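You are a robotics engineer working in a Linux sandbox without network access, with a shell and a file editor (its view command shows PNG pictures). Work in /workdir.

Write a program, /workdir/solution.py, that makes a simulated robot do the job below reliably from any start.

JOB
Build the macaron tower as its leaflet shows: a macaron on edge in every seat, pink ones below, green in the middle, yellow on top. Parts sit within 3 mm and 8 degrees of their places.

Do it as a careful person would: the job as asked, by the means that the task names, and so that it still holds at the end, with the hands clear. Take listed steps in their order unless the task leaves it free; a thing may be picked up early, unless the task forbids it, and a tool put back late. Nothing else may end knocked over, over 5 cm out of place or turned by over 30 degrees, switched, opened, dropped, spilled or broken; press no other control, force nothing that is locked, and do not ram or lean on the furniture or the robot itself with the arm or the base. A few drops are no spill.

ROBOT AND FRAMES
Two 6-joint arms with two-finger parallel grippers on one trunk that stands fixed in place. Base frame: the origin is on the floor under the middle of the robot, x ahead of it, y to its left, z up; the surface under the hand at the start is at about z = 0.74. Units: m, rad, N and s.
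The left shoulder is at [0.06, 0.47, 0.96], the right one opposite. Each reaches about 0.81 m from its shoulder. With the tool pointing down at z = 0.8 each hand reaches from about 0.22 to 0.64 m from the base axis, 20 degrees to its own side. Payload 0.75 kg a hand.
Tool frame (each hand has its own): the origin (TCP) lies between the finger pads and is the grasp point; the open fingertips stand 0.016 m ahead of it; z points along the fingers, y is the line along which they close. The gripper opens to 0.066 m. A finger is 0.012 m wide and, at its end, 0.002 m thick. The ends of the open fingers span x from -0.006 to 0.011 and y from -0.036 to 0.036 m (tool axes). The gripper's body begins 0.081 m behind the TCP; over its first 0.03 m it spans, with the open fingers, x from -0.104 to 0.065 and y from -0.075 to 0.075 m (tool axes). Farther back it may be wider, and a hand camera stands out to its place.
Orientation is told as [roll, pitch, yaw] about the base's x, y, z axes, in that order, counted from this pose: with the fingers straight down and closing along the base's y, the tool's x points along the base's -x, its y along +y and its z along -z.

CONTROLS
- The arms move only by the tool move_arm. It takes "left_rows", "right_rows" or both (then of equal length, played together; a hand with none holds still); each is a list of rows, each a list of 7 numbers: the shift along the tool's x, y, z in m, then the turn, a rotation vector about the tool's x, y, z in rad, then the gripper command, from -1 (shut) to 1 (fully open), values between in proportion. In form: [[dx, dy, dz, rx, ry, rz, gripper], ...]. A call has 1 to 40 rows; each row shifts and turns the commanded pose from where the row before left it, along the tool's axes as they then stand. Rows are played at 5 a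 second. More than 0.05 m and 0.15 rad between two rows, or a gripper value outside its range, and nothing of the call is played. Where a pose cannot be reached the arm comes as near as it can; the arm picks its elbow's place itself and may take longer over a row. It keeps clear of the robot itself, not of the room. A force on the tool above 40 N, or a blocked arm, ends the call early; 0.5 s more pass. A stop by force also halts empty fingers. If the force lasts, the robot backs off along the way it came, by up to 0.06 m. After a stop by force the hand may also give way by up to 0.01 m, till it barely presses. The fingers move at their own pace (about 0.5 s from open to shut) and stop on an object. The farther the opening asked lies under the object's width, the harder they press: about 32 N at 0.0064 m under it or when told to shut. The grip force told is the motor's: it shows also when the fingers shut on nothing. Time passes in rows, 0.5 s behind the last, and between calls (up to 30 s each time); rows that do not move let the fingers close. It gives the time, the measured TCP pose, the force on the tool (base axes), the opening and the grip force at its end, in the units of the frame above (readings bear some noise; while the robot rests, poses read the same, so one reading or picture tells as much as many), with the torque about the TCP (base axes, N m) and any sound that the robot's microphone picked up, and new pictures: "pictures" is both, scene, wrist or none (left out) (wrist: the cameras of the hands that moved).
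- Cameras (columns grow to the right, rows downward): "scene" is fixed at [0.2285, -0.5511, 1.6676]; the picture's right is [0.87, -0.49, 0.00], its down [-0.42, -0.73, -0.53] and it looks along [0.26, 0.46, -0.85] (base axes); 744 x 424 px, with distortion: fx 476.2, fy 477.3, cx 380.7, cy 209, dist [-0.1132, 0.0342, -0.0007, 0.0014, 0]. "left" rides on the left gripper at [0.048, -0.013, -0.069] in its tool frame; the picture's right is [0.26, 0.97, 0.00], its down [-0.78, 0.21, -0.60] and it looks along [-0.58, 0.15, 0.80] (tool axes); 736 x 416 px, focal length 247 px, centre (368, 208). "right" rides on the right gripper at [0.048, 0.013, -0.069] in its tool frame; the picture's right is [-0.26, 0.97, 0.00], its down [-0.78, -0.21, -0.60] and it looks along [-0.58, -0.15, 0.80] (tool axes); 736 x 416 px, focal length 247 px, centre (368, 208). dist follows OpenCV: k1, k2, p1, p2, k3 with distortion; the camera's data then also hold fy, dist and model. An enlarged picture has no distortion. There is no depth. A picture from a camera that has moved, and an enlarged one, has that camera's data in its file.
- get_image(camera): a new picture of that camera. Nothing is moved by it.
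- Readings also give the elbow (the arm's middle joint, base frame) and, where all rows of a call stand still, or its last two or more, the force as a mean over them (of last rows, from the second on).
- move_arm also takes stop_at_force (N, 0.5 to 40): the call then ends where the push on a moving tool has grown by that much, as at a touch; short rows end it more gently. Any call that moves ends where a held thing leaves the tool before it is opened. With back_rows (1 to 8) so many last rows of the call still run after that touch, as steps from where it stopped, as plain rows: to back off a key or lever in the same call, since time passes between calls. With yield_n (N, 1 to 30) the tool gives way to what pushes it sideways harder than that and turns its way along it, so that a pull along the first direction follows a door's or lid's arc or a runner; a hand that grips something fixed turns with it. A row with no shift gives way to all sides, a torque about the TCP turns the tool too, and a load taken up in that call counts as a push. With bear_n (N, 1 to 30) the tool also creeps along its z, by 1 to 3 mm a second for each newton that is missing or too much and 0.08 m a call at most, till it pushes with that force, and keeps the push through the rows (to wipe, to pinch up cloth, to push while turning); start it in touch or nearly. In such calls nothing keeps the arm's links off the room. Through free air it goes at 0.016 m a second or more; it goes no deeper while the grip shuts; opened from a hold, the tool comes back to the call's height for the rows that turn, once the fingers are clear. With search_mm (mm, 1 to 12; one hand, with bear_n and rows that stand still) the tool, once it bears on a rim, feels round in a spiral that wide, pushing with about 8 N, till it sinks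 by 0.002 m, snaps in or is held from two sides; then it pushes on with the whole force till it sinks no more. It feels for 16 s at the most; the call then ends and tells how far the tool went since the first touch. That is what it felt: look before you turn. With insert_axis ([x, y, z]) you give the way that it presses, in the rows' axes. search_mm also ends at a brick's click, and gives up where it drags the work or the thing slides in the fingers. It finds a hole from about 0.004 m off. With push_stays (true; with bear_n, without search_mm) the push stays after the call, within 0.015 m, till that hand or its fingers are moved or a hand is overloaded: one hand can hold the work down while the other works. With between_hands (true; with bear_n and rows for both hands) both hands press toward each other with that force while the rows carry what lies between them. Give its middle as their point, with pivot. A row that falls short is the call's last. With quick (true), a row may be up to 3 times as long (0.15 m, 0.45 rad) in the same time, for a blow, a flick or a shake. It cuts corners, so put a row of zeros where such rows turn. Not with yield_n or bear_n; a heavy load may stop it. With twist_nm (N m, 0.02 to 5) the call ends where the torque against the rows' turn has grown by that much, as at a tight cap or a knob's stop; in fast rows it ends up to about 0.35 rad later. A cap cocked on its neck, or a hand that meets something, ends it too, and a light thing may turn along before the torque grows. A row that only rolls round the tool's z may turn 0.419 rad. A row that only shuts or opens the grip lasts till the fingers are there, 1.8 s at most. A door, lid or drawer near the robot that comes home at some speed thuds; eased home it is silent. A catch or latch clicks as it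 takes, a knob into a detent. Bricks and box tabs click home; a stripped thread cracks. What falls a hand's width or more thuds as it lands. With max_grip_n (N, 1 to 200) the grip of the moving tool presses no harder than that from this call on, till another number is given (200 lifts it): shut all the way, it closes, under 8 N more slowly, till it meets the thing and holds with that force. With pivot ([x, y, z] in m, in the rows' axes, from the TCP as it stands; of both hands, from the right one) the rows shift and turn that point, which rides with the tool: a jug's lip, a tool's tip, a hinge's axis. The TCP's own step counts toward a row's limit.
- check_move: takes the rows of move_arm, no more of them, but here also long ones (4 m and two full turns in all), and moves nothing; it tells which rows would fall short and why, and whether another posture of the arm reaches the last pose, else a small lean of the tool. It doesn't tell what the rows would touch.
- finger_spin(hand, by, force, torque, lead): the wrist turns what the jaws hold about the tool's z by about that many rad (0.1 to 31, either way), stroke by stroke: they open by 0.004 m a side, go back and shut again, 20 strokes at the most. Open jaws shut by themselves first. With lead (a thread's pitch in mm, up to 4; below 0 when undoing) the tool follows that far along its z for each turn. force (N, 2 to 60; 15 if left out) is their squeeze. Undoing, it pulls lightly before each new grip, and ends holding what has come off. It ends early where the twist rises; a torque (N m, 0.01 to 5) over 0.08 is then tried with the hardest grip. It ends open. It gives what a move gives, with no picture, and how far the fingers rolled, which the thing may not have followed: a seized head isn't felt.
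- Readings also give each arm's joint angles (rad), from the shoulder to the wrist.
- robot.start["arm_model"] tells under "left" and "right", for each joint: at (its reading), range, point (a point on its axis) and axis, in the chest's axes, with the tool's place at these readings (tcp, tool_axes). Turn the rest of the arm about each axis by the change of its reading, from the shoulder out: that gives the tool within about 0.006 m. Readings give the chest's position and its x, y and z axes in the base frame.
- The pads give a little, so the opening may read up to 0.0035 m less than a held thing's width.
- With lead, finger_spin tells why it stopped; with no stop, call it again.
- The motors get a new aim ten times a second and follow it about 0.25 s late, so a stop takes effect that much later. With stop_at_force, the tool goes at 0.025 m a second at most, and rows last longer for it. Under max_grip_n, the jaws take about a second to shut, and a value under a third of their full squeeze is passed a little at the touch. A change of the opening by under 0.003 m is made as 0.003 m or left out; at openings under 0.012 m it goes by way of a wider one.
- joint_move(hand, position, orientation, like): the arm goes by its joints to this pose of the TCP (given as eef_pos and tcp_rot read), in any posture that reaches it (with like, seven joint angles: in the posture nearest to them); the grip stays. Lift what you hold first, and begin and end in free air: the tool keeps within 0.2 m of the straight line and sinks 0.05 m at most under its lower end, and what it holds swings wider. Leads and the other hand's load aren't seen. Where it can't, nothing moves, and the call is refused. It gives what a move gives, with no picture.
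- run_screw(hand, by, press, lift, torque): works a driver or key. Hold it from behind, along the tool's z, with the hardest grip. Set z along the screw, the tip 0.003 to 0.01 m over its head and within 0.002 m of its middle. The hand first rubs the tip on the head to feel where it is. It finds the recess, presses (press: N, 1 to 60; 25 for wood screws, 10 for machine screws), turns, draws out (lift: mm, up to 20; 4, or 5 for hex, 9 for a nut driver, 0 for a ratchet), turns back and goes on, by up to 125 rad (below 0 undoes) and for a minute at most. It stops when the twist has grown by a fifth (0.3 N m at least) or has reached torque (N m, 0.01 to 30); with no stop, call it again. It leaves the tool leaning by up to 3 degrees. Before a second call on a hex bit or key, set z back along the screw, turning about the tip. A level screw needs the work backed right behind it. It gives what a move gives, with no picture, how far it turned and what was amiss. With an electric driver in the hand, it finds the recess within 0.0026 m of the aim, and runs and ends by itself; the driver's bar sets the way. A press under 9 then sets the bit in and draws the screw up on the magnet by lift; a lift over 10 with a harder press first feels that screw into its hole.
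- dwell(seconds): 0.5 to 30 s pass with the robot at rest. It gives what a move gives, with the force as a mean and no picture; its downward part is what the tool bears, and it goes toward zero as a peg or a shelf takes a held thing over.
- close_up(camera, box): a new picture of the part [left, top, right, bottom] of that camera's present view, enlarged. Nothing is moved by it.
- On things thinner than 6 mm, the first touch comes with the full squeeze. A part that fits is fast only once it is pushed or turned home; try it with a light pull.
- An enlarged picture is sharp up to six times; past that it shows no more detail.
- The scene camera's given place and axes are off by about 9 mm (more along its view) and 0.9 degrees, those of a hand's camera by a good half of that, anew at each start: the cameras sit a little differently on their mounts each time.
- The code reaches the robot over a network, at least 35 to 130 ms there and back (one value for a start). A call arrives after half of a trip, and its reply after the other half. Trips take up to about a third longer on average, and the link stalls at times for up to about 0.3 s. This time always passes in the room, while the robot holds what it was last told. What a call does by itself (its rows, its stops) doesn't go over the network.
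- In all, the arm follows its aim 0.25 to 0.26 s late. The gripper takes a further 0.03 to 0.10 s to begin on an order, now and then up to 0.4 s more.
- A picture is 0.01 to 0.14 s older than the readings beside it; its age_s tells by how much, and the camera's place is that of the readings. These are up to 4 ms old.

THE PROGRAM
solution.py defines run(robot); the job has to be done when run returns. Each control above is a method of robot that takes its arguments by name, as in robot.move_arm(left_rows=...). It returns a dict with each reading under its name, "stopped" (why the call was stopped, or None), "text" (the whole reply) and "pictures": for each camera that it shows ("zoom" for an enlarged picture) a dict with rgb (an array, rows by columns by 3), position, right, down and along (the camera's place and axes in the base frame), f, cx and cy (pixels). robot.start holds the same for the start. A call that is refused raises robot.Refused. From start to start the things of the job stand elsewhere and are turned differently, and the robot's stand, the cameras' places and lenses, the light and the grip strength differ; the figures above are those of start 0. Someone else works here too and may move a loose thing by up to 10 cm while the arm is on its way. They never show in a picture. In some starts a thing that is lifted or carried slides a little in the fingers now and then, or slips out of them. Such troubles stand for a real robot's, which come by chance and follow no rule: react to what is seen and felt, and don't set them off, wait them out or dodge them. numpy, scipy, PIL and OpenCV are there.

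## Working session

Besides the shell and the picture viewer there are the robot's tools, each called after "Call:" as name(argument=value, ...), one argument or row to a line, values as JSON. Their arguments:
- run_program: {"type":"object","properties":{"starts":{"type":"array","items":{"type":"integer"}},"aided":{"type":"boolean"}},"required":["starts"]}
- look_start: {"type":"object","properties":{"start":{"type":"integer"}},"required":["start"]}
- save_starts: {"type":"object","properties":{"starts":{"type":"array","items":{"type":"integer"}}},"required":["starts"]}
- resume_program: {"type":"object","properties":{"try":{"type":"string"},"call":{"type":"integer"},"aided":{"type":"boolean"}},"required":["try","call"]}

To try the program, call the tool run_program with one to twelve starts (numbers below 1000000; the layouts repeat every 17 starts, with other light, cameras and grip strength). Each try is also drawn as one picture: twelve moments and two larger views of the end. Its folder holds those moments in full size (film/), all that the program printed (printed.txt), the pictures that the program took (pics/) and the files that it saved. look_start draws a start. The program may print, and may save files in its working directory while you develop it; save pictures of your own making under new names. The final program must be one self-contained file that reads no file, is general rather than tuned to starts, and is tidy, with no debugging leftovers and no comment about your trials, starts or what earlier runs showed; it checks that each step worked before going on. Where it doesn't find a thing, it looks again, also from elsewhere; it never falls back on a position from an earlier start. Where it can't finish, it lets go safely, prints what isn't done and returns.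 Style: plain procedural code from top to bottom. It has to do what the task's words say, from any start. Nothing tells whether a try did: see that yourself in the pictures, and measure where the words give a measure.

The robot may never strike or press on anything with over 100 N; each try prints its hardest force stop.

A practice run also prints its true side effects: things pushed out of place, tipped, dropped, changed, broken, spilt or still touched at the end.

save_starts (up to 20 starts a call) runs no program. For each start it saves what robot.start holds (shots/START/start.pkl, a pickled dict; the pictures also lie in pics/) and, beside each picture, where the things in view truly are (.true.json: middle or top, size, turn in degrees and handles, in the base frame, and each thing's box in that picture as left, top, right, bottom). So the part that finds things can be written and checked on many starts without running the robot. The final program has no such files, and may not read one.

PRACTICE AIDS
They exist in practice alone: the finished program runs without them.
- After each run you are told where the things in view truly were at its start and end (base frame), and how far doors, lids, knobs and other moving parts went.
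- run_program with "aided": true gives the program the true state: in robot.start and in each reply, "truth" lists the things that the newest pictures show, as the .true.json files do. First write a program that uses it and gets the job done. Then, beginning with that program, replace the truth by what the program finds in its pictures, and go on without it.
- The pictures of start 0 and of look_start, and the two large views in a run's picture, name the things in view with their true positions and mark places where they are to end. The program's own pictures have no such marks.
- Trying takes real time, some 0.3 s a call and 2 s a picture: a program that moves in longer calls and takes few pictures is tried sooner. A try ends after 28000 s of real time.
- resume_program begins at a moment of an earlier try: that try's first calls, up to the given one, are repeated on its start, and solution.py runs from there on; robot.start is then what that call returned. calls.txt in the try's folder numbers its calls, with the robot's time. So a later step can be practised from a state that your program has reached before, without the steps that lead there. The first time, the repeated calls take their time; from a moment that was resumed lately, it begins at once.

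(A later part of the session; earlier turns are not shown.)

```bash
cd /workdir; cat src/40_arm.py src/50_seeing.py
```

```text
# ---------------------------------------------------------------- the arms

FINGERS_DOWN = rot_y(np.pi)
LOWER_LIMITS = np.array([-3.05, -1.81, 0.2, -3.05, -1.83, -3.05])
UPPER_LIMITS = np.array([3.05, 1.22, 3.1, 3.05, 2.19, 3.05])
FULL_OPENING = 0.066


def tool_pose(hand, q):
    """Forward kinematics; both arms are counted with the right arm's signs."""
    return (pose(hand['shoulder']) @ rot_z(q[0]) @ rot_y(q[1]) @ pose((0.06, 0, 0.3)) @ rot_y(q[2])
            @ pose((0, 0, 0.3)) @ rot_z(q[3]) @ rot_y(q[4]) @ rot_z(q[5]) @ pose((0, 0, 0.1997)))


def joints_for(hand, T, like=None):
    """Inverse kinematics with the elbow up and the wrist as near to like as can be.

    Beyond the arm's length the elbow angle comes out under its limit."""
    wrist = T[:3, 3] - 0.1997 * T[:3, 2] - hand['shoulder']
    upper, kink = np.hypot(0.06, 0.3), np.arctan2(0.06, 0.3)
    bend = np.arccos(np.clip((wrist @ wrist - upper ** 2 - 0.09) / (0.6 * upper), -1, 1))
    waist = np.arctan2(wrist[1], wrist[0])
    lift = np.arctan2(norm(wrist[:2]), wrist[2]) - np.arctan2(0.3 * np.sin(bend), upper + 0.3 * np.cos(bend)) - kink
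    M = (rot_z(waist) @ rot_y(lift + bend + kink))[:3, :3].T @ T[:3, :3]
    postures = [np.array([waist, lift, bend + kink, np.arctan2(s * M[1, 2], s * M[0, 2]),
                          s * np.arccos(np.clip(M[2, 2], -1, 1)), np.arctan2(s * M[2, 1], -s * M[2, 0])]) for s in (1, -1)]
    return min(postures, key=lambda q: abs(q[3] - (0 if like is None else like[3])))


def within_limits(q):
    return q.clip(LOWER_LIMITS + 0.002, UPPER_LIMITS - 0.002)


def note_readings(hand, reply):
    side = hand['side']
    T = np.eye(4)
    T[:3, :3] = Rotation.from_euler('xyz', reply[side + '_tcp_rot']).as_matrix()
    T[:3, 3] = reply[side + '_eef_pos']
    like = np.delete(reply[side + '_joint angles'], 2) * np.where([1, 0, 0, 1, 0, 1], -hand['sign'], 1)
    hand.update(read=T @ FINGERS_DOWN, opening=reply[side + '_opening'], reply=reply)
    hand['q'] = joints_for(hand, hand['read'], like)


def new_hand(robot, side):
    start = robot.start
    hand = {'robot': robot, 'side': side, 'sign': 1 if side == 'left' else -1, 'grip': 1.0, 'bias': np.eye(4),
            'shoulder': np.array(start['chest position']) + start['arm_model'][side]['point'][1],
            'lag': np.array([[0, 14, 8, 0, 0, 0], [5, 13.5, 7.5, 2.5, 2, 5]]).T * 0.001,
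            'doubt': np.array([np.diag([0.006, 0.003]) ** 2] * 6), 'anchored': False, 'held': None}
    note_readings(hand, start)
    lens = view_of(start['pictures'][side])
    hand.update(command=hand['read'], lens=lens, given=inv(hand['read']) @ lens['pose'])
    return hand


def play(hand, poses, **options):
    """Plays the commanded poses as rows; tells whether all were played."""
    for first in range(0, len(poses), 40):
        rows = []
        for T in poses[first:first + 40]:
            step = inv(hand['command']) @ T
            rows.append([*step[:3, 3].tolist(), *turn_of(step).tolist(), hand['grip']])
            hand['command'] = T
        reply = hand['robot'].move_arm(**{hand['side'] + '_rows': rows}, **options)
        note_readings(hand, reply)
        if reply['stopped'] or 'out of reach' in reply['text']:
            hand.update(command=hand['read'], anchored=False)
            if 'left the tool' in reply['text']:
                hand['held'] = None
            return False
    return True


def anchor(hand):
    """Gives the arm its present pose outright, so that the rows count from a known command again."""
    robot, side = hand['robot'], hand['side']
    T = tool_pose(hand, within_limits(hand['q'] - hand['lag'][:, 0]))
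    angles = Rotation.from_matrix((T @ FINGERS_DOWN)[:3, :3]).as_euler('xyz')
    try:
        reply = robot.joint_move(hand=side, position=T[:3, 3].tolist(), orientation=angles.tolist(),
                                 like=list(hand['reply'][side + '_joint angles']))
    except robot.Refused:
        trace('anchor refused')
        return
    note_readings(hand, reply)
    hand.update(command=hand['read'] if reply['stopped'] else T, anchored=not reply['stopped'])


def rows_between(hand, q_from, q_to, speed):
    """Commanded poses along a straight line in joint space, at a speed of the TCP in m/s."""
    line = [tool_pose(hand, q_from + (q_to - q_from) * t) for t in np.linspace(0, 1, 9)]
    steps = [inv(a) @ b for a, b in zip(line, line[1:])]
    count = int(8 * max(max(norm(s[:3, 3]) * 5 / speed, norm(turn_of(s)) / min(0.14, 2 * speed)) for s in steps)) + 1
    return [tool_pose(hand, q_from + (q_to - q_from) * k / count) for k in range(1, count + 1)]


def follow(hand, path, speed, learn=True, **options):
    """Takes the joints' readings along a path.

    A joint rests off its command by its sag, and by its friction against the way it came. Both are taken up
    beforehand, and a Kalman filter learns them from where the joint ends (but not from a stretched elbow)."""
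    q, command, poses = hand['q'], joints_for(hand, hand['command'], hand['q']), []
    travelled = norm(path[-1][:3] - q[:3]) + 0.3 * np.abs(path[-1] - q)
    for goal in map(within_limits, path):
        way = np.c_[np.ones(6), -np.clip((goal - q) / 0.002, -1, 1)]
        lag = (hand['lag'] * way).sum(1)
        first, last = within_limits(q - lag), within_limits(goal - lag)
        poses += rows_between(hand, command, first, 0.2) + rows_between(hand, first, last, speed)
        q, command = goal, last
    played = play(hand, poses, **options)
    if played and learn:
        hand['doubt'][:, 0, 0] += (0.01 * travelled) ** 2 + 0.0005 ** 2
        hand['doubt'][:, 1, 1] += (0.001 * travelled) ** 2
        spread = np.einsum('jab,jb->ja', hand['doubt'], way)
        variance = (spread * way).sum(1) + 0.002 ** 2
        gain = spread / variance[:, None]
        surprise, folding = hand['q'] - q, np.array([0, -0.5, 1, 0, -0.5, 0])
        surprise -= folding * surprise[2] * np.exp(-(q[2] / 0.7) ** 4)
        hand['lag'] += gain * surprise.clip(-3 * variance ** 0.5, 3 * variance ** 0.5)[:, None]
        hand['doubt'] -= gain[:, :, None] * spread[:, None, :]
    return played


def tool_now(hand):
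    """Where the tool truly is, as far as the last look tells."""
    return hand['read'] @ hand['bias']


def corrected(hand):
    """Whether a look has told the error of the readings since the hand last travelled."""
    return not np.array_equal(hand['bias'], np.eye(4))


def joints_to(hand, T, like=None):
    return joints_for(hand, T @ inv(hand['bias']), hand['q'] if like is None else like)


def glide(hand, T, speed=0.04, **options):
    """A short move straight to a pose."""
    return follow(hand, [joints_to(hand, T)], speed, **options)


def line_up(hand, T, onward, tolerance=1 * MM):
    """Comes to a pose so that every joint's friction is set for the move onward; tells whether nothing held it back."""
    goal = joints_to(hand, T)
    before = goal - np.where(joints_to(hand, onward) > goal, 0.005, -0.005)
    for _ in range(3):
        if not (follow(hand, [before], 0.05) and follow(hand, [goal], 0.05)):
            return False
        if norm((tool_now(hand) - T)[:3, 3]) < tolerance:
            break
    trace('lined', inv(T) @ tool_now(hand))
    return norm((tool_now(hand) - T)[:3, 3]) < 8 * MM


def set_grip(hand, opening, force=200):
    hand['grip'] = float(np.clip(2 * opening / FULL_OPENING - 1, -1, 1))
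    return play(hand, [hand['command']] * 3, max_grip_n=force)


def holds(hand):
    """Whether the fingers are still shut on something of the right width; if not, the hand counts as empty."""
    if hand['held'] is not None and abs(hand['opening'] - hand['width']) > 3.5 * MM:
        hand['held'] = None
    return hand['held'] is not None


def back_off(hand, way, distances):
    start = tool_now(hand)
    return all(glide(hand, pose(way * distance) @ start, max(0.04, 2 * distance)) for distance in distances)


def strain(hand, T):
    """How near the joints come to their limits at a pose, or the wrist to being straight; over 1 is too near."""
    q = joints_for(hand, T)
    room = np.minimum(q - LOWER_LIMITS, UPPER_LIMITS - q) / [0.1, 0.1, 0.22, 1.3, 0.08, 0.2]
    return float(np.exp(1 - room.min()) + 0.7 * np.exp(-(q[4] / 0.3) ** 2))


def travel(hand, T, height, speed=0.2):
    """Goes up to a height, across, and down to a pose."""
    def high(P):
        return within_limits(joints_to(hand, raised(P, max(0, height - P[2, 3])), np.zeros(6)))

    hand['bias'] = np.eye(4)
    first, last = high(tool_now(hand)), high(T)
    if not hand['anchored']:
        follow(hand, [first], 0.1, learn=False)
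        anchor(hand)
    middle = high(tool_pose(hand, (first + last) / 2))
    if np.abs(middle - (first + last) / 2).max() > 0.5:
        middle = (first + last) / 2
    return follow(hand, [first, middle, last, joints_to(hand, T, np.zeros(6))], speed)


def rest(hand, height, inward=10 * DEG):
    """Folds the arm in front of its shoulder."""
    T = pose((*hand['shoulder'][:2], 1.0)) @ rot_z(-hand['sign'] * inward) @ pose((0.26, 0, 0)) @ FINGERS_DOWN
    return norm((tool_now(hand) - T)[:3, 3]) < 0.03 or travel(hand, T, height, 0.25)


# ---------------------------------------------------------------- the things, and seeing them

UPRIGHT_SPREAD = [0.01, 0.01, 0.004, 0.01, 0.01, 0.1]
# Shares of an outline that have to be found; a rack also fits fairly well when it is off by a whole slot.
SEEN, WELL_SEEN, RACK_WELL_SEEN = 0.42, 0.52, 0.72


def new_thing(kind, T, colour=None):
    """A thing knows the colours in its seats, and the group with which it is stacked."""
    thing = {**kind, 'pose': T, 'filled': [colour] * len(kind['seats']), 'fallen': kind is STRAY}
    thing['group'] = [thing]
    return thing


def is_stray(thing):
    return thing['name'] == STRAY['name']


def standing(world):
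    """The things that stand upright on the table."""
    return [thing for thing in world['things'] if thing is thing['group'][0] and not thing['fallen']]


def pieces_of(things, skip=(None, None)):
    """The (shape, pose) pairs of things and their macarons, but for the one in the seat (thing, index) that is skipped.

    Macarons in a tier lie too loosely to be measured by."""
    pieces = []
    for thing in things:
        form = MACARON if thing['name'] == 'rack' else blank(MACARON)
        pieces += [(thing['shape'], thing['pose'])]
        pieces += [(form, thing['pose'] @ seat) for k, seat in enumerate(thing['seats'])
                   if thing['filled'][k] and not (thing is skip[0] and k == skip[1])]
    return pieces


def form_of(thing):
    """The shape of a thing's whole group, in the thing's frame."""
    return joined([(piece, inv(thing['pose']) @ T) for piece, T in pieces_of(thing['group'])])


def move_group(thing, T):
    change = T @ inv(thing['pose'])
    for member in thing['group']:
        member['pose'] = change @ member['pose']


def in_hand(hand):
    """The (shape, pose) pairs of the fingers and of what they hold."""
    tool = tool_now(hand)
    return [(finger_shape(hand['opening']), tool)] + ([(hand['load'], tool @ hand['held'])] if hand['held'] is not None else [])


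def calibrate(hand, picture):
    """Finds where the hand's camera truly sits, from the fingers in its picture."""
    view, fingers = {**view_of(picture), 'pose': hand['given']}, finger_shape(hand['opening'])
    shifts = cube(16 * MM, 1 * MM)
    T = pose(shifts[edge_scores(view, edge_maps(view, 3), fingers, np.eye(4), shifts).argmax()])
    T, score = fit(view, fingers, T, [0.005] * 3 + [0.006] * 3)
    hand['mount'] = inv(T) @ hand['given']
    trace('calibrate', hand['side'], T, score)
    return score > 0.55


def box_around(view, point, radius):
    """The part of a view that shows a ball, in the picture's proportions."""
    size = np.array(view['rgb'].shape[1::-1])
    middle, depth = project(view, point)
    half = size / 2 * np.clip(2 * radius * view['f'] / max(depth, 0.05) / size[1], 1 / 6, 1)
    middle = middle.clip(half, size - half)
    return np.r_[middle - half, middle + half].round().astype(int).tolist()


def snapshot(hand, point=None, radius=None):
    """A view from the hand's camera; with a point and a radius, enlarged to that ball."""
    robot, side, camera = hand['robot'], hand['side'], tool_now(hand) @ hand['mount']
    if point is None:
        picture = robot.get_image(camera=side)['pictures'][side]
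    else:
        part = box_around({**hand['lens'], 'pose': camera}, point, radius)
        picture = robot.close_up(camera=side, box=part)['pictures']['zoom']
    return {**view_of(picture), 'pose': camera}


def locate(view, form, T, reach, yaws, others=(), heights=(-0.006, 0, 0.006), count=2, tilt=0.1):
    """The best fit of a shape near the pose T, and its score; a fit that shows far less of it than T counts less."""
    def shown(P):
        return outline(view, form, P, others)[:, 13].sum() + 1

    starts = search(view, form, T, reach, yaws, others, heights, 3 * MM if reach < 0.05 else 4 * MM, count)
    fits = [fit(view, form, start, [0.02] * 3 + [tilt, tilt, 0.1], others, (6, 4, 2, 0)) for start in starts]
    return best_of((P, score * min(1, 2.5 * shown(P) / shown(T))) for P, score in fits)


def upright(T, height):
    return pose((T[0, 3], T[1, 3], height)) @ rot_z(yaw_of(T))


def yaws_for(kind, limit=np.pi):
    """Turns up to a limit, close enough for a search of that kind of thing."""
    limit = min(limit, kind['period'] / 2)
    return np.linspace(-limit, limit, 2 * int(np.ceil(limit * kind['radius'] / (15 * MM))) + 1)


def measure(hand, view, thing, others=(), reach=0.018, wider=True):
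    """Measures a thing against the hand, and gives the view in the hand's corrected frame, or None.

    A thing that hasn't fallen stands upright at a known height, so any tilt or rise is the error of the hand's readings."""
    tool, known, form, others = tool_now(hand), thing['pose'], form_of(thing), [*in_hand(hand), *others]
    T, score = locate(view, form, known, 0.018, np.array([-5, 0, 5]) * DEG, others, tilt=0.015 if corrected(hand) else 0.1)
    sure = RACK_WELL_SEEN if thing['name'] == RACK['name'] and not corrected(hand) else WELL_SEEN
    for limit, doubt in ((12 * DEG, 0), (np.pi, 0.1)):
        if wider and (score < sure or (reach > 0.018 and not doubt)):
            P, found = locate(view, form, known, 0.13, yaws_for(thing, limit), others, (-0.008, 0.008), 4)
            T, score = (P, found) if found > score + doubt else (T, score)
    trace('look', thing['name'], inv(known) @ T, score, view=view, form=form, at=T, others=others)
    change = upright(T, 0) @ inv(T)
    change[:3, 3] = tool[:3, 3] - change[:3, :3] @ tool[:3, 3]
    change = np.eye(4) if thing['fallen'] else raised(change, known[2, 3] - (change @ T)[2, 3])
    bias = hand['bias'] @ inv(tool) @ change @ tool
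    if score < SEEN or norm(turn_of(bias)) > 12 * DEG or norm(bias[:3, 3]) > 0.025:
        return None
    move_group(thing, change @ T)
    hand['bias'] = bias
    return {**view, 'pose': change @ view['pose']}


def viewpoint(hand, point, height, swing, back):
    """A pose from which the hand's camera shows a point between the open fingers."""
    away = point - hand['shoulder']
    back = max(back, norm(away[:2]) - 0.53)
    return pose((*point[:2], height)) @ rot_z(azimuth_of(away) + swing) @ pose((-back, 0, 0)) @ FINGERS_DOWN


def safe_height(world):
    """A height at which the TCP takes a macaron over everything."""
    return max(thing['pose'][2, 3] + thing['height'] for thing in world['things']) + 0.07


def nearer_first(world, point):
    return sorted(world['hands'], key=lambda hand: norm(point - hand['shoulder']))


def make_room(world, hand):
    """Takes the other arm out of a hand's way."""
    for other in world['hands']:
        if other is not hand:
            rest(other, safe_height(world))


def hover(hand, world, point, rise=0, swing=0, back=0):
    """Takes a hand to where its camera looks down at a point."""
    height = max(safe_height(world), 0.92) + rise
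    make_room(world, hand)
    travel(hand, viewpoint(hand, point, height, swing, back), height)
    if hand['held'] is None and hand['grip'] < 1:
        set_grip(hand, FULL_OPENING)


VIEWPOINTS = ((0.03, 0, 0.03), (0, 0.3, 0.17), (0.04, -0.4, 0.15), (0.06, 0, 0.22))


def inspect(hand, world, thing, enough=lambda view: True):
    """Looks at a thing from some way off, and again from elsewhere till it is seen well enough."""
    for way in VIEWPOINTS:
        hover(hand, world, thing['pose'][:3, 3], *way)
        view = measure(hand, snapshot(hand), thing, reach=0.13)
        if view and enough(view):
            return True
    return False


def overviews(world, middle):
    """Views of the table, each with a function that enlarges it: the scene camera's, then the nearer hand's."""
    robot = world['robot']
    for inward in (65 * DEG, -10 * DEG):
        for hand in world['hands']:
            rest(hand, max(1.0, safe_height(world)), inward)
        view = view_of(robot.get_image(camera='scene')['pictures']['scene'])
        yield view, lambda point, radius: view_of(
            robot.close_up(camera='scene', box=box_around(view, point, radius))['pictures']['zoom'])
    for aside in (-0.15, 0.15):
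        point = middle + (0, aside, 0)
        hand = nearer_first(world, point)[0]
        hover(hand, world, point, 0.12, 0, 0.05)
        yield snapshot(hand), lambda point, radius: snapshot(hand, point, radius)


def spot(world, thing):
    """Searches a thing's whole part of the table for it."""
    form, (middle, reach) = form_of(thing), thing['region']
    for view, enlarge in overviews(world, middle):
        starts = search(view, form, pose(middle), reach, yaws_for(thing), step=5 * MM, count=6)
        fits = [fit(view, form, T, UPRIGHT_SPREAD, scatters=(2, 0)) for T in starts]
        for T, rough in sorted(fits, key=lambda result: -result[1])[:3]:
            zoom = enlarge(raised(T, 0.02)[:3, 3], 1.3 * thing['radius'])
            T, score = locate(zoom, form, T, 0.012, np.array([-6, 0, 6]) * DEG, heights=(0,))
            trace('scene', thing['name'], T, rough, score, view=zoom, form=form)
            if score > WELL_SEEN:
                move_group(thing, upright(T, TABLE))
                return True
    return False


def find(hand, world, thing, enough=lambda view: True):
    """Inspects a thing where it was, and if it isn't there, wherever it is spotted."""
    return inspect(hand, world, thing, enough) or (
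        hand['held'] is None and spot(world, thing['group'][0]) and inspect(hand, world, thing, enough))


def read_key(hand, thing):
    """Turns a tier's pose by whole seats till the model's peg lies on the true one; tells whether that is clear."""
    top = pose((0, 0, thing['column']))
    view = snapshot(hand, (thing['pose'] @ top)[:3, 3], 0.03)
    turns = [rot_z(angle) for angle in np.arange(0, 119 * DEG, thing['period'])]
    scores = [fit(view, PEG, thing['pose'] @ top @ turn, [0.001] * 3 + [0.005] * 3, blur=1.5)[1]
              for turn in turns]
    thing['pose'] = thing['pose'] @ turns[np.argmax(scores)]
    trace('key', thing['name'], np.array(scores), view=view, form=PEG, at=thing['pose'] @ top)
    return max(scores) > 1.2 * sorted(scores)[-2]
```

```bash
cd /workdir; cat src/55_colours.py src/58_reaching.py
```

```text
# ---------------------------------------------------------------- seeing macarons

SHELL_POINTS = MACARON_SOLID[abs(MACARON_SOLID[:, 1]) > 7 * MM]
AXES = [rot_z(azimuth) @ rot_x(rise * DEG) for rise, count, span in ((90, 1, 2), (62, 6, 2), (32, 10, 2), (0, 6, 1))
        for azimuth in np.arange(count) * span * np.pi / count]


def shell_pixels(view, T, others, points=SHELL_POINTS):
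    """Rows and columns at which the view shows the shells of a macaron at the pose T."""
    pixels = project(view, apply(T, 0.92 * points))[0]
    shown = in_picture(view, pixels) & ~hidden(apply(T, points), view['pose'][:3, 3], [(MACARON, T), *others])
    return tuple(pixels[shown].round().astype(int).T[::-1])


def cast_of(view):
    """How far each pixel is off the greys and browns: below 0 for pink, above 0 for green and yellow."""
    cast = np.log(cv2.GaussianBlur(view['rgb'].astype(np.float32), (0, 0), 0.8) + 10) @ np.float32([-0.58, 1, -0.42])
    return cast - np.median(cast)


def read_tints(hand, view, rack, tints):
    """Notes the cast and the coolness of the macarons in a full rack; tells whether all are known.

    Glare is left out, and the coolest pixels count, since the table throws a warm light on the others."""
    for k, seat in enumerate(rack['seats']):
        others = in_hand(hand) + pieces_of([rack], (rack, k))
        pixels = shell_pixels(view, rack['pose'] @ seat, others, SHELL_POINTS[SHELL_POINTS[:, 2] > 0])
        colours = view['rgb'][pixels]
        fair = colours.max(1) < 240
        if tints[k] is None and len(colours) > 40 and fair.sum() > 7:
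            tints[k] = np.median(cast_of(view)[pixels][fair]), np.percentile(np.log(colours[fair] + 10.0) @ [-1, 0.6, 0.4], 90)
    return None not in tints


def colour_map(view, colour):
    """How much each pixel has the cast of that colour, from 0 to 1."""
    return np.clip((-10 if colour == 'pink' else 10) * cast_of(view) - 0.4, 0, 1)


def colour_share(view, colour, T, others):
    """How much of a macaron at the pose T has that colour in the view; glare hardly counts, and a hidden one has none."""
    pixels = shell_pixels(view, T, others)
    weights = np.where(view['rgb'][pixels].max(1) < 245, 1, 0.15)
    return np.average(colour_map(view, colour)[pixels], weights=weights) if len(weights) > 25 else 0


def freedom(slack, reach=(0.005, 0.005, 0.005)):
    """The spread for the fit of a macaron, which looks the same however it is turned about its axis."""
    return [*reach, slack, 1e-4, slack]


def fit_macaron(view, colour, starts, shifts, others, spread, possible=lambda T: True):
    """The best fit of a macaron that lies shifted from one of the start poses, and its score.

    A fit counts less where it lacks the colour, or where most of it would be hidden."""
    blur = np.clip(1.5 * MM * view['f'] / norm((starts[0] - view['pose'])[:3, 3]), 1, 6)
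    maps = edge_maps(view, blur) + edge_maps({'rgb': np.dstack([30 * colour_map(view, colour)] * 3)}, blur)
    scores = np.array([edge_scores(view, maps, LONE_MACARON, T, shifts, others) for T in starts])
    fits = [(starts[0], 0)]
    for k in np.argsort(-scores.max(1))[:12]:
        start = pose(shifts[scores[k].argmax()]) @ starts[k]
        T, score = fit(view, LONE_MACARON, start, spread, others, (8, 4, 2, 0))
        if possible(T):
            shown = len(outline(view, LONE_MACARON, T, others)) / (len(outline(view, LONE_MACARON, T)) + 1)
            fits.append((T, score * min(1, colour_share(view, colour, T, others) / 0.7) * min(1, shown / 0.6)))
    return best_of(fits)


def see_held(hand, view, around):
    """Measures how the macaron lies between the fingers, which keep it in their middle, unless other things hide it."""
    tool, others = tool_now(hand), in_hand(hand)[:1] + around
    start = tool @ pose((0, -hand['held'][1, 3], 0)) @ hand['held']
    if len(outline(view, LONE_MACARON, start, others)) < 0.87 * len(outline(view, LONE_MACARON, start, others[:1])):
        return
    spread = freedom(0.06, np.where(abs(hand['held'][1, :3]) > 0.8, 0.0005, 0.004))
    T, score = fit(view, LONE_MACARON, start, spread, others, (10, 6, 3, 0))
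    if score < 0.66:
        shifts = cube(18 * MM, 2 * MM)
        shifts = shifts[shifts[:, 1] == 0] @ tool[:3, :3].T
        starts = [start @ rot_x(a) @ rot_z(b) for a in (0, -0.3, 0.3) for b in (0, -0.3, 0.3)]
        T, score = best_of([(T, score + 0.03), fit_macaron(view, hand['colour'], starts, shifts, others, spread)])
    trace('held', inv(start) @ T, (inv(tool) @ T)[:3, 3], score, view=view, form=LONE_MACARON, at=T, others=others)
    if score > 0.45:
        hand['held'] = inv(tool) @ T


def lies_flat(T):
    return abs(T[2, 1]) > 0.9999


def facing(camera, T):
    """How nearly a camera sees a macaron face on, from 0 to 1; then its outline hardly tells its tilt."""
    ray = (T - camera)[:3, 3]
    return abs(T[:3, 1] @ ray) / norm(ray)


def see_stray(hand, world, stray, tilts=(0,)):
    """Measures a stray macaron against the hand, and gives the view; one that isn't seen counts as missing again."""
    nearest = min(standing(world), key=lambda thing: norm((thing['pose'] - stray['pose'])[:2, 3]) - thing['radius'])
    before, view = nearest['pose'], snapshot(hand)
    near = norm((before - stray['pose'])[:2, 3]) < nearest['radius'] + 0.06
    if near and not corrected(hand) and measure(hand, view, nearest, wider=False):
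        stray['pose'] = nearest['pose'] @ inv(before) @ stray['pose']
    if not stray['filled'][0]:
        return view
    view, known = snapshot(hand, stray['pose'][:3, 3], 0.06), stray['pose']
    others = in_hand(hand) + pieces_of(nearest['group'])
    starts = [known @ rot_x(a) @ rot_z(b) for a in tilts for b in tilts]
    spread = freedom(1e-4 if lies_flat(known) or facing(view['pose'], known) > 0.85 else 0.05 + max(tilts) / 2)
    T, score = best_of([fit_macaron(view, stray['filled'][0], starts, cube(reach, reach / 8), others, spread)
                        for reach in (8 * MM, 24 * MM)])
    trace('stray', inv(known) @ T, score, view=view, form=LONE_MACARON, at=T, others=others)
    if score < 0.35:
        stray['filled'][0] = None
        return None
    stray['pose'] = T
    return view


def study(hand, world, stray):
    """Measures the tilt of a stray macaron from the side that shows it best; tells whether it is still there."""
    known = stray['pose']
    if lies_flat(known):
        return True
    swing = min((-1, 0, 1), key=lambda swing: abs(
        facing(viewpoint(hand, known[:3, 3], 0.92, swing, 0.17) @ hand['mount'], known) - 0.4) + 0.1 * abs(swing))
    hover(hand, world, known[:3, 3], 0, swing, 0.17)
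    return see_stray(hand, world, stray, (0, -0.3, 0.3)) is not None


def sits_well(hand, view, thing, index, colour, leeway=1):
    """Whether a macaron of that colour is in its place in a seat; its distance from the camera is measured less well."""
    place, others = thing['pose'] @ thing['seats'][index], in_hand(hand) + pieces_of(thing['group'], (thing, index))
    T, score = fit(view, LONE_MACARON, place, freedom(0.08, [0.003] * 3), others, (6, 3, 0))
    shift, ray = (T - place)[:3, 3], (T - view['pose'])[:3, 3]
    shift -= 0.65 * ray * (shift @ ray) / (ray @ ray)
    share = colour_share(view, colour, T, others)
    if leeway == 1 or score < 0.65 or share < 0.7: trace('seated', thing['name'], index, inv(place) @ T, round(norm(shift) / MM, 1), share, score, view=view, form=LONE_MACARON, at=T, others=others)
    there = score > (0.5 if share > 0.5 else 0.67)
    return there and norm(shift) < 3 * MM * leeway and norm(turn_of(inv(place) @ T)) < 8 * DEG * leeway


def count_seats(hand, view, tier, shares):
    """Notes how well each seat of a tier shows its macaron's colour; tells whether all do."""
    for k, seat in enumerate(tier['seats']):
        share = colour_share(view, tier['filled'][k], tier['pose'] @ seat, in_hand(hand) + pieces_of(tier['group'], (tier, k)))
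        shares[k] = max(shares[k], share)
    trace('count', tier['name'], np.array(shares))
    return min(shares) > 0.6


def odd_patches(hand, world, colour, point):
    """Directions from the hand's camera to patches of a colour, near a point, for which no known macaron accounts."""
    view = snapshot(hand)
    patches = colour_map(view, colour)
    for thing in sorted(standing(world), key=lambda thing: -norm(thing['pose'][:3, 3] - point)):
        seen = norm((thing['pose'][:3, 3] - point)[:2]) < thing['radius'] + 0.2 and measure(hand, view, thing, wider=False)
        view = seen or view
        for member in thing['group']:
            for seat, held in zip(member['seats'], member['filled']):
                pixels, depth = project(view, apply(member['pose'] @ seat, MACARON_SOLID * (1.1 if seen else 2)))
                if held and depth.min() > 0.02:
                    cv2.fillConvexPoly(patches, cv2.convexHull(pixels.round().astype(np.int32)), 0)
    trace('patches', view={**view, 'rgb': (view['rgb'] * (0.35 + 0.65 * patches[..., None])).astype(np.uint8)}, form=MACARON, at=np.eye(4))
    patches, eye, rays = cv2.GaussianBlur(patches, (0, 0), 4), view['pose'][:3, 3], []
    while patches.max() > 0.5 and len(rays) < 4:
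        row, column = np.unravel_index(patches.argmax(), patches.shape)
        part = cv2.connectedComponents(np.uint8(patches > 0.8 * patches.max()))[1]
        rows, columns = np.nonzero(part == part[row, column])
        middle = np.array([columns.mean(), rows.mean()])
        patches[cv2.dilate(np.uint8(part == part[row, column]), np.ones((13, 13))) > 0] = 0
        ray = view['pose'][:3, :3] @ np.r_[(middle - view['centre']) / view['f'], 1]
        if ray[2] < 0 and norm((eye + ray * (TABLE - eye[2]) / ray[2] - point)[:2]) < 0.22:
            rays.append(ray / -ray[2])
    return rays


def stray_along(hand, world, colour, ray):
    """The pose of a macaron that lies in a direction from the hand's camera, or None, and the view of it."""
    eye, pieces = (tool_now(hand) @ hand['mount'])[:3, 3], pieces_of(world['things'])
    places = np.array([eye + ray * (eye[2] - z) for z in np.arange(TABLE + 0.012, safe_height(world) - 0.03, 0.012)])
    room = np.minimum(gaps(places, pieces), places[:, 2] - TABLE)
    places = places[(room > 0) & (room < 0.028)]
    if not len(places):
        return None, None
    view = snapshot(hand, places[0], 0.08)
    others = in_hand(hand) + [(form, T) for form, T in pieces if norm(places - T[:3, 3]).min() < 0.16]

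    def clearances(T):
        points = apply(T, np.vstack([MACARON_SOLID, 0.6 * MACARON_SOLID, np.zeros(3)]))
        return gaps(points, others).min(), points[:, 2].min() - TABLE

    def at_rest(T):
        things, table = clearances(T)
        stable = things < 6 * MM or (table < 12 * MM and (lies_flat(T) or abs(T[2, 1]) < 0.3))
        return stable and things > -4.5 * MM and table > -12 * MM

    shifts = cube(18 * MM, 3 * MM)
    shifts = shifts[abs(shifts @ ray / norm(ray)) < 4 * MM]
    (flat, flat_score), (T, score) = (
        fit_macaron(view, colour, [pose(place) @ axis for place in places for axis in axes], shifts, others, freedom(slack), at_rest)
        for axes, slack in ((AXES[:1], 1e-4), (AXES, 0.25)))
    if flat_score > 0.87 * score and clearances(flat)[1] < 10 * MM:
        T, score = flat, flat_score
    trace('STRAY?', T[:3, 3], T[:3, 1], np.array(clearances(T)), score, flat_score, view=view, form=LONE_MACARON, at=T, others=others)
    things, table = clearances(T)
    return (None if score < 0.53 else T if things < 6 * MM else pose(ray * table) @ T), view


def find_macaron(world, tier, colour):
    """Searches the table for a macaron that is missing, outward from where it was last."""
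    points = [np.array([x, y, TABLE]) for x in (0.27, 0.45, 0.63) for y in np.arange(-0.5, 0.51, 0.2)]
    last = np.r_[world['last place'][:2], TABLE]
    for point in [last] + sorted(points, key=lambda point: norm(point - last)):
        hand = nearer_first(world, point)[0]
        hover(hand, world, point, 0.04, 0, 0.02)
        for ray in odd_patches(hand, world, colour, point):
            T, view = stray_along(hand, world, colour, ray)
            if T is None or any(norm(T[:3, 3] - place) < 0.03 for place in world['out of reach']):
                continue
            for thing in (tier, *world['racks']):
                for k, seat in enumerate(thing['seats']):
                    near = not thing['filled'][k] and norm((thing['pose'] @ seat - T)[:3, 3]) < 12 * MM
                    if near and sits_well(hand, view, thing, k, colour):
                        thing['filled'][k] = colour
                        return True
            world['things'].append(new_thing(STRAY, T, colour))
            return True
    return False


# ---------------------------------------------------------------- reaching for things

TOO_HARD = 2.6
STAND = blank(shape([box((-100, 205), (-600, 600), (700, 828))], 1))


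def cheapest(options, *costs):
    """The option with the least sum of the costs, and that sum; a later cost is only worked out where it may decide."""
    queue = [(0, 0, k) for k in range(len(options))]
    while queue:
        total, done, k = heapq.heappop(queue)
        if done == len(costs):
            return options[k], total
        heapq.heappush(queue, (total + costs[done](*options[k]), done + 1, k))
    return None, np.inf


def trespass(world, T, points):
    """How far points of the hand reach in among the other kits, which stand a hand's width right of the racks."""
    x, y, z = apply(T, points).T
    border = np.clip(T[1, 3] - 0.03, world['right rack'] - 0.19, world['right rack'] - 0.115)
    return max(0, np.min([x - 0.39, border - y, TABLE + 0.1 - z], axis=0).max())


def crowding(world, T, opening, obstacles):
    """How near the hand comes to the table or an obstacle, on the scale of strain; farther back it needs more room."""
    form, obstacles = hand_shape(opening), [(STAND, np.eye(4)), *obstacles]
    own = form['edges'][:, :3]
    theirs = np.vstack([apply(inv(T) @ P, piece['edges'][::2, :3]) for piece, P in obstacles])
    room = np.r_[np.minimum(gaps(apply(T, own), obstacles), apply(T, own)[:, 2] - TABLE), gaps(theirs, [(form, np.eye(4))])]
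    depth = np.clip(-np.r_[own[:, 2], theirs[:, 2]], 0, 0.15)
    least = (room - 0.08 * depth).min() / MM
    return 0.5 * np.exp(-0.4 * least) + 0.4 * max(0, -least) + 0.1 * trespass(world, T, own) / MM


def far_from(world, T):
    """The pose at a safe height from which the tool comes to T along its own axis."""
    return T @ pose((0, 0, max(0, safe_height(world) - T[2, 3]) / min(T[2, 2], -0.6)))


def creep(hand, T, tolerance):
    """A short move among things; tells whether nothing held the tool back."""
    return glide(hand, T) and norm((tool_now(hand) - T)[:3, 3]) < tolerance


def home_in(hand, world, thing, goal, back, in_order=lambda view: True):
    """Brings the tool to the pose goal() at a thing; the last part comes from the side back of it.

    That part only begins when a new look bears out that the tool is lined up for it."""
    planned, blocks = goal(), 0
    if not travel(hand, far_from(world, pose(2 * back) @ planned), safe_height(world)):
        return False
    for attempt in range(10):
        view = see_stray(hand, world, thing) if is_stray(thing) else measure(hand, snapshot(hand), thing)
        if view and hand['held'] is not None:
            see_held(hand, view, pieces_of(thing['group']))
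        change, end = inv(planned) @ goal(), goal()
        if not view or norm(change[:3, 3]) > 0.035 or norm(turn_of(change)) > 25 * DEG or not in_order(view) or blocks == 2:
            return False
        start = pose(back) @ end
        miss, leeway = (tool_now(hand) - start)[:3, 3], 1 + attempt / 3
        trace('miss', inv(start) @ tool_now(hand))
        miss -= 0.6 * back * (miss @ back) / (back @ back)
        if attempt == 0:
            moved = follow(hand, [joints_to(hand, pose(share * back) @ end) for share in (2, 1.3)], 0.12)
        elif attempt == 1 or norm(miss) > leeway * MM or norm(turn_of(inv(start) @ tool_now(hand))) > (1 + leeway) * DEG:
            moved = line_up(hand, start, end)
        elif creep(hand, pose(0.45 * back) @ end, 6 * MM) and creep(hand, end, 4.5 * MM):
            trace('end', inv(end) @ tool_now(hand))
            return norm((tool_now(hand) - end)[:3, 3]) < 2.5 * MM or hand['held'] is not None or glide(hand, end)
        else:
            trace('BLOCKED', inv(end) @ tool_now(hand))
            moved, blocks = glide(hand, pose(1.3 * back) @ end), blocks + 1
        if not moved:
            return False
    return False


def grab(hand, load, held, width, force):
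    """Shuts the fingers on a shape that lies at the pose held in the tool frame; tells whether they have it."""
    before = hand['opening']
    set_grip(hand, 0, force)
    hand.update(load=load, held=held, width=width, taken=hand['read'])
    trace('grip', hand['opening'])
    if not holds(hand):
        set_grip(hand, before)
    return hand['held'] is not None


def touch_down(hand):
    """Lowers what the hand holds in short steps, till the table holds it back."""
    start = tool_now(hand)
    for depth in np.arange(2, 17, 2) * MM:
        glide(hand, raised(start, -depth), learn=False)
        if tool_now(hand)[2, 3] > start[2, 3] - depth + 2 * MM:
            return


def let_go(hand, opening):
    hand['held'] = None
    set_grip(hand, opening)


def put_back(hand, world):
    """Sets down what a hand still holds where it was taken from."""
    if holds(hand):
        travel(hand, raised(hand['taken'], 0.025), safe_height(world) + 0.02, 0.15)
        line_up(hand, raised(hand['taken'], 0.02), hand['taken'])
        glide(hand, raised(hand['taken'], 2 * MM), learn=False)
        let_go(hand, hand['width'] + 12 * MM)
        back_off(hand, UP, (0.015, 0.04))
```

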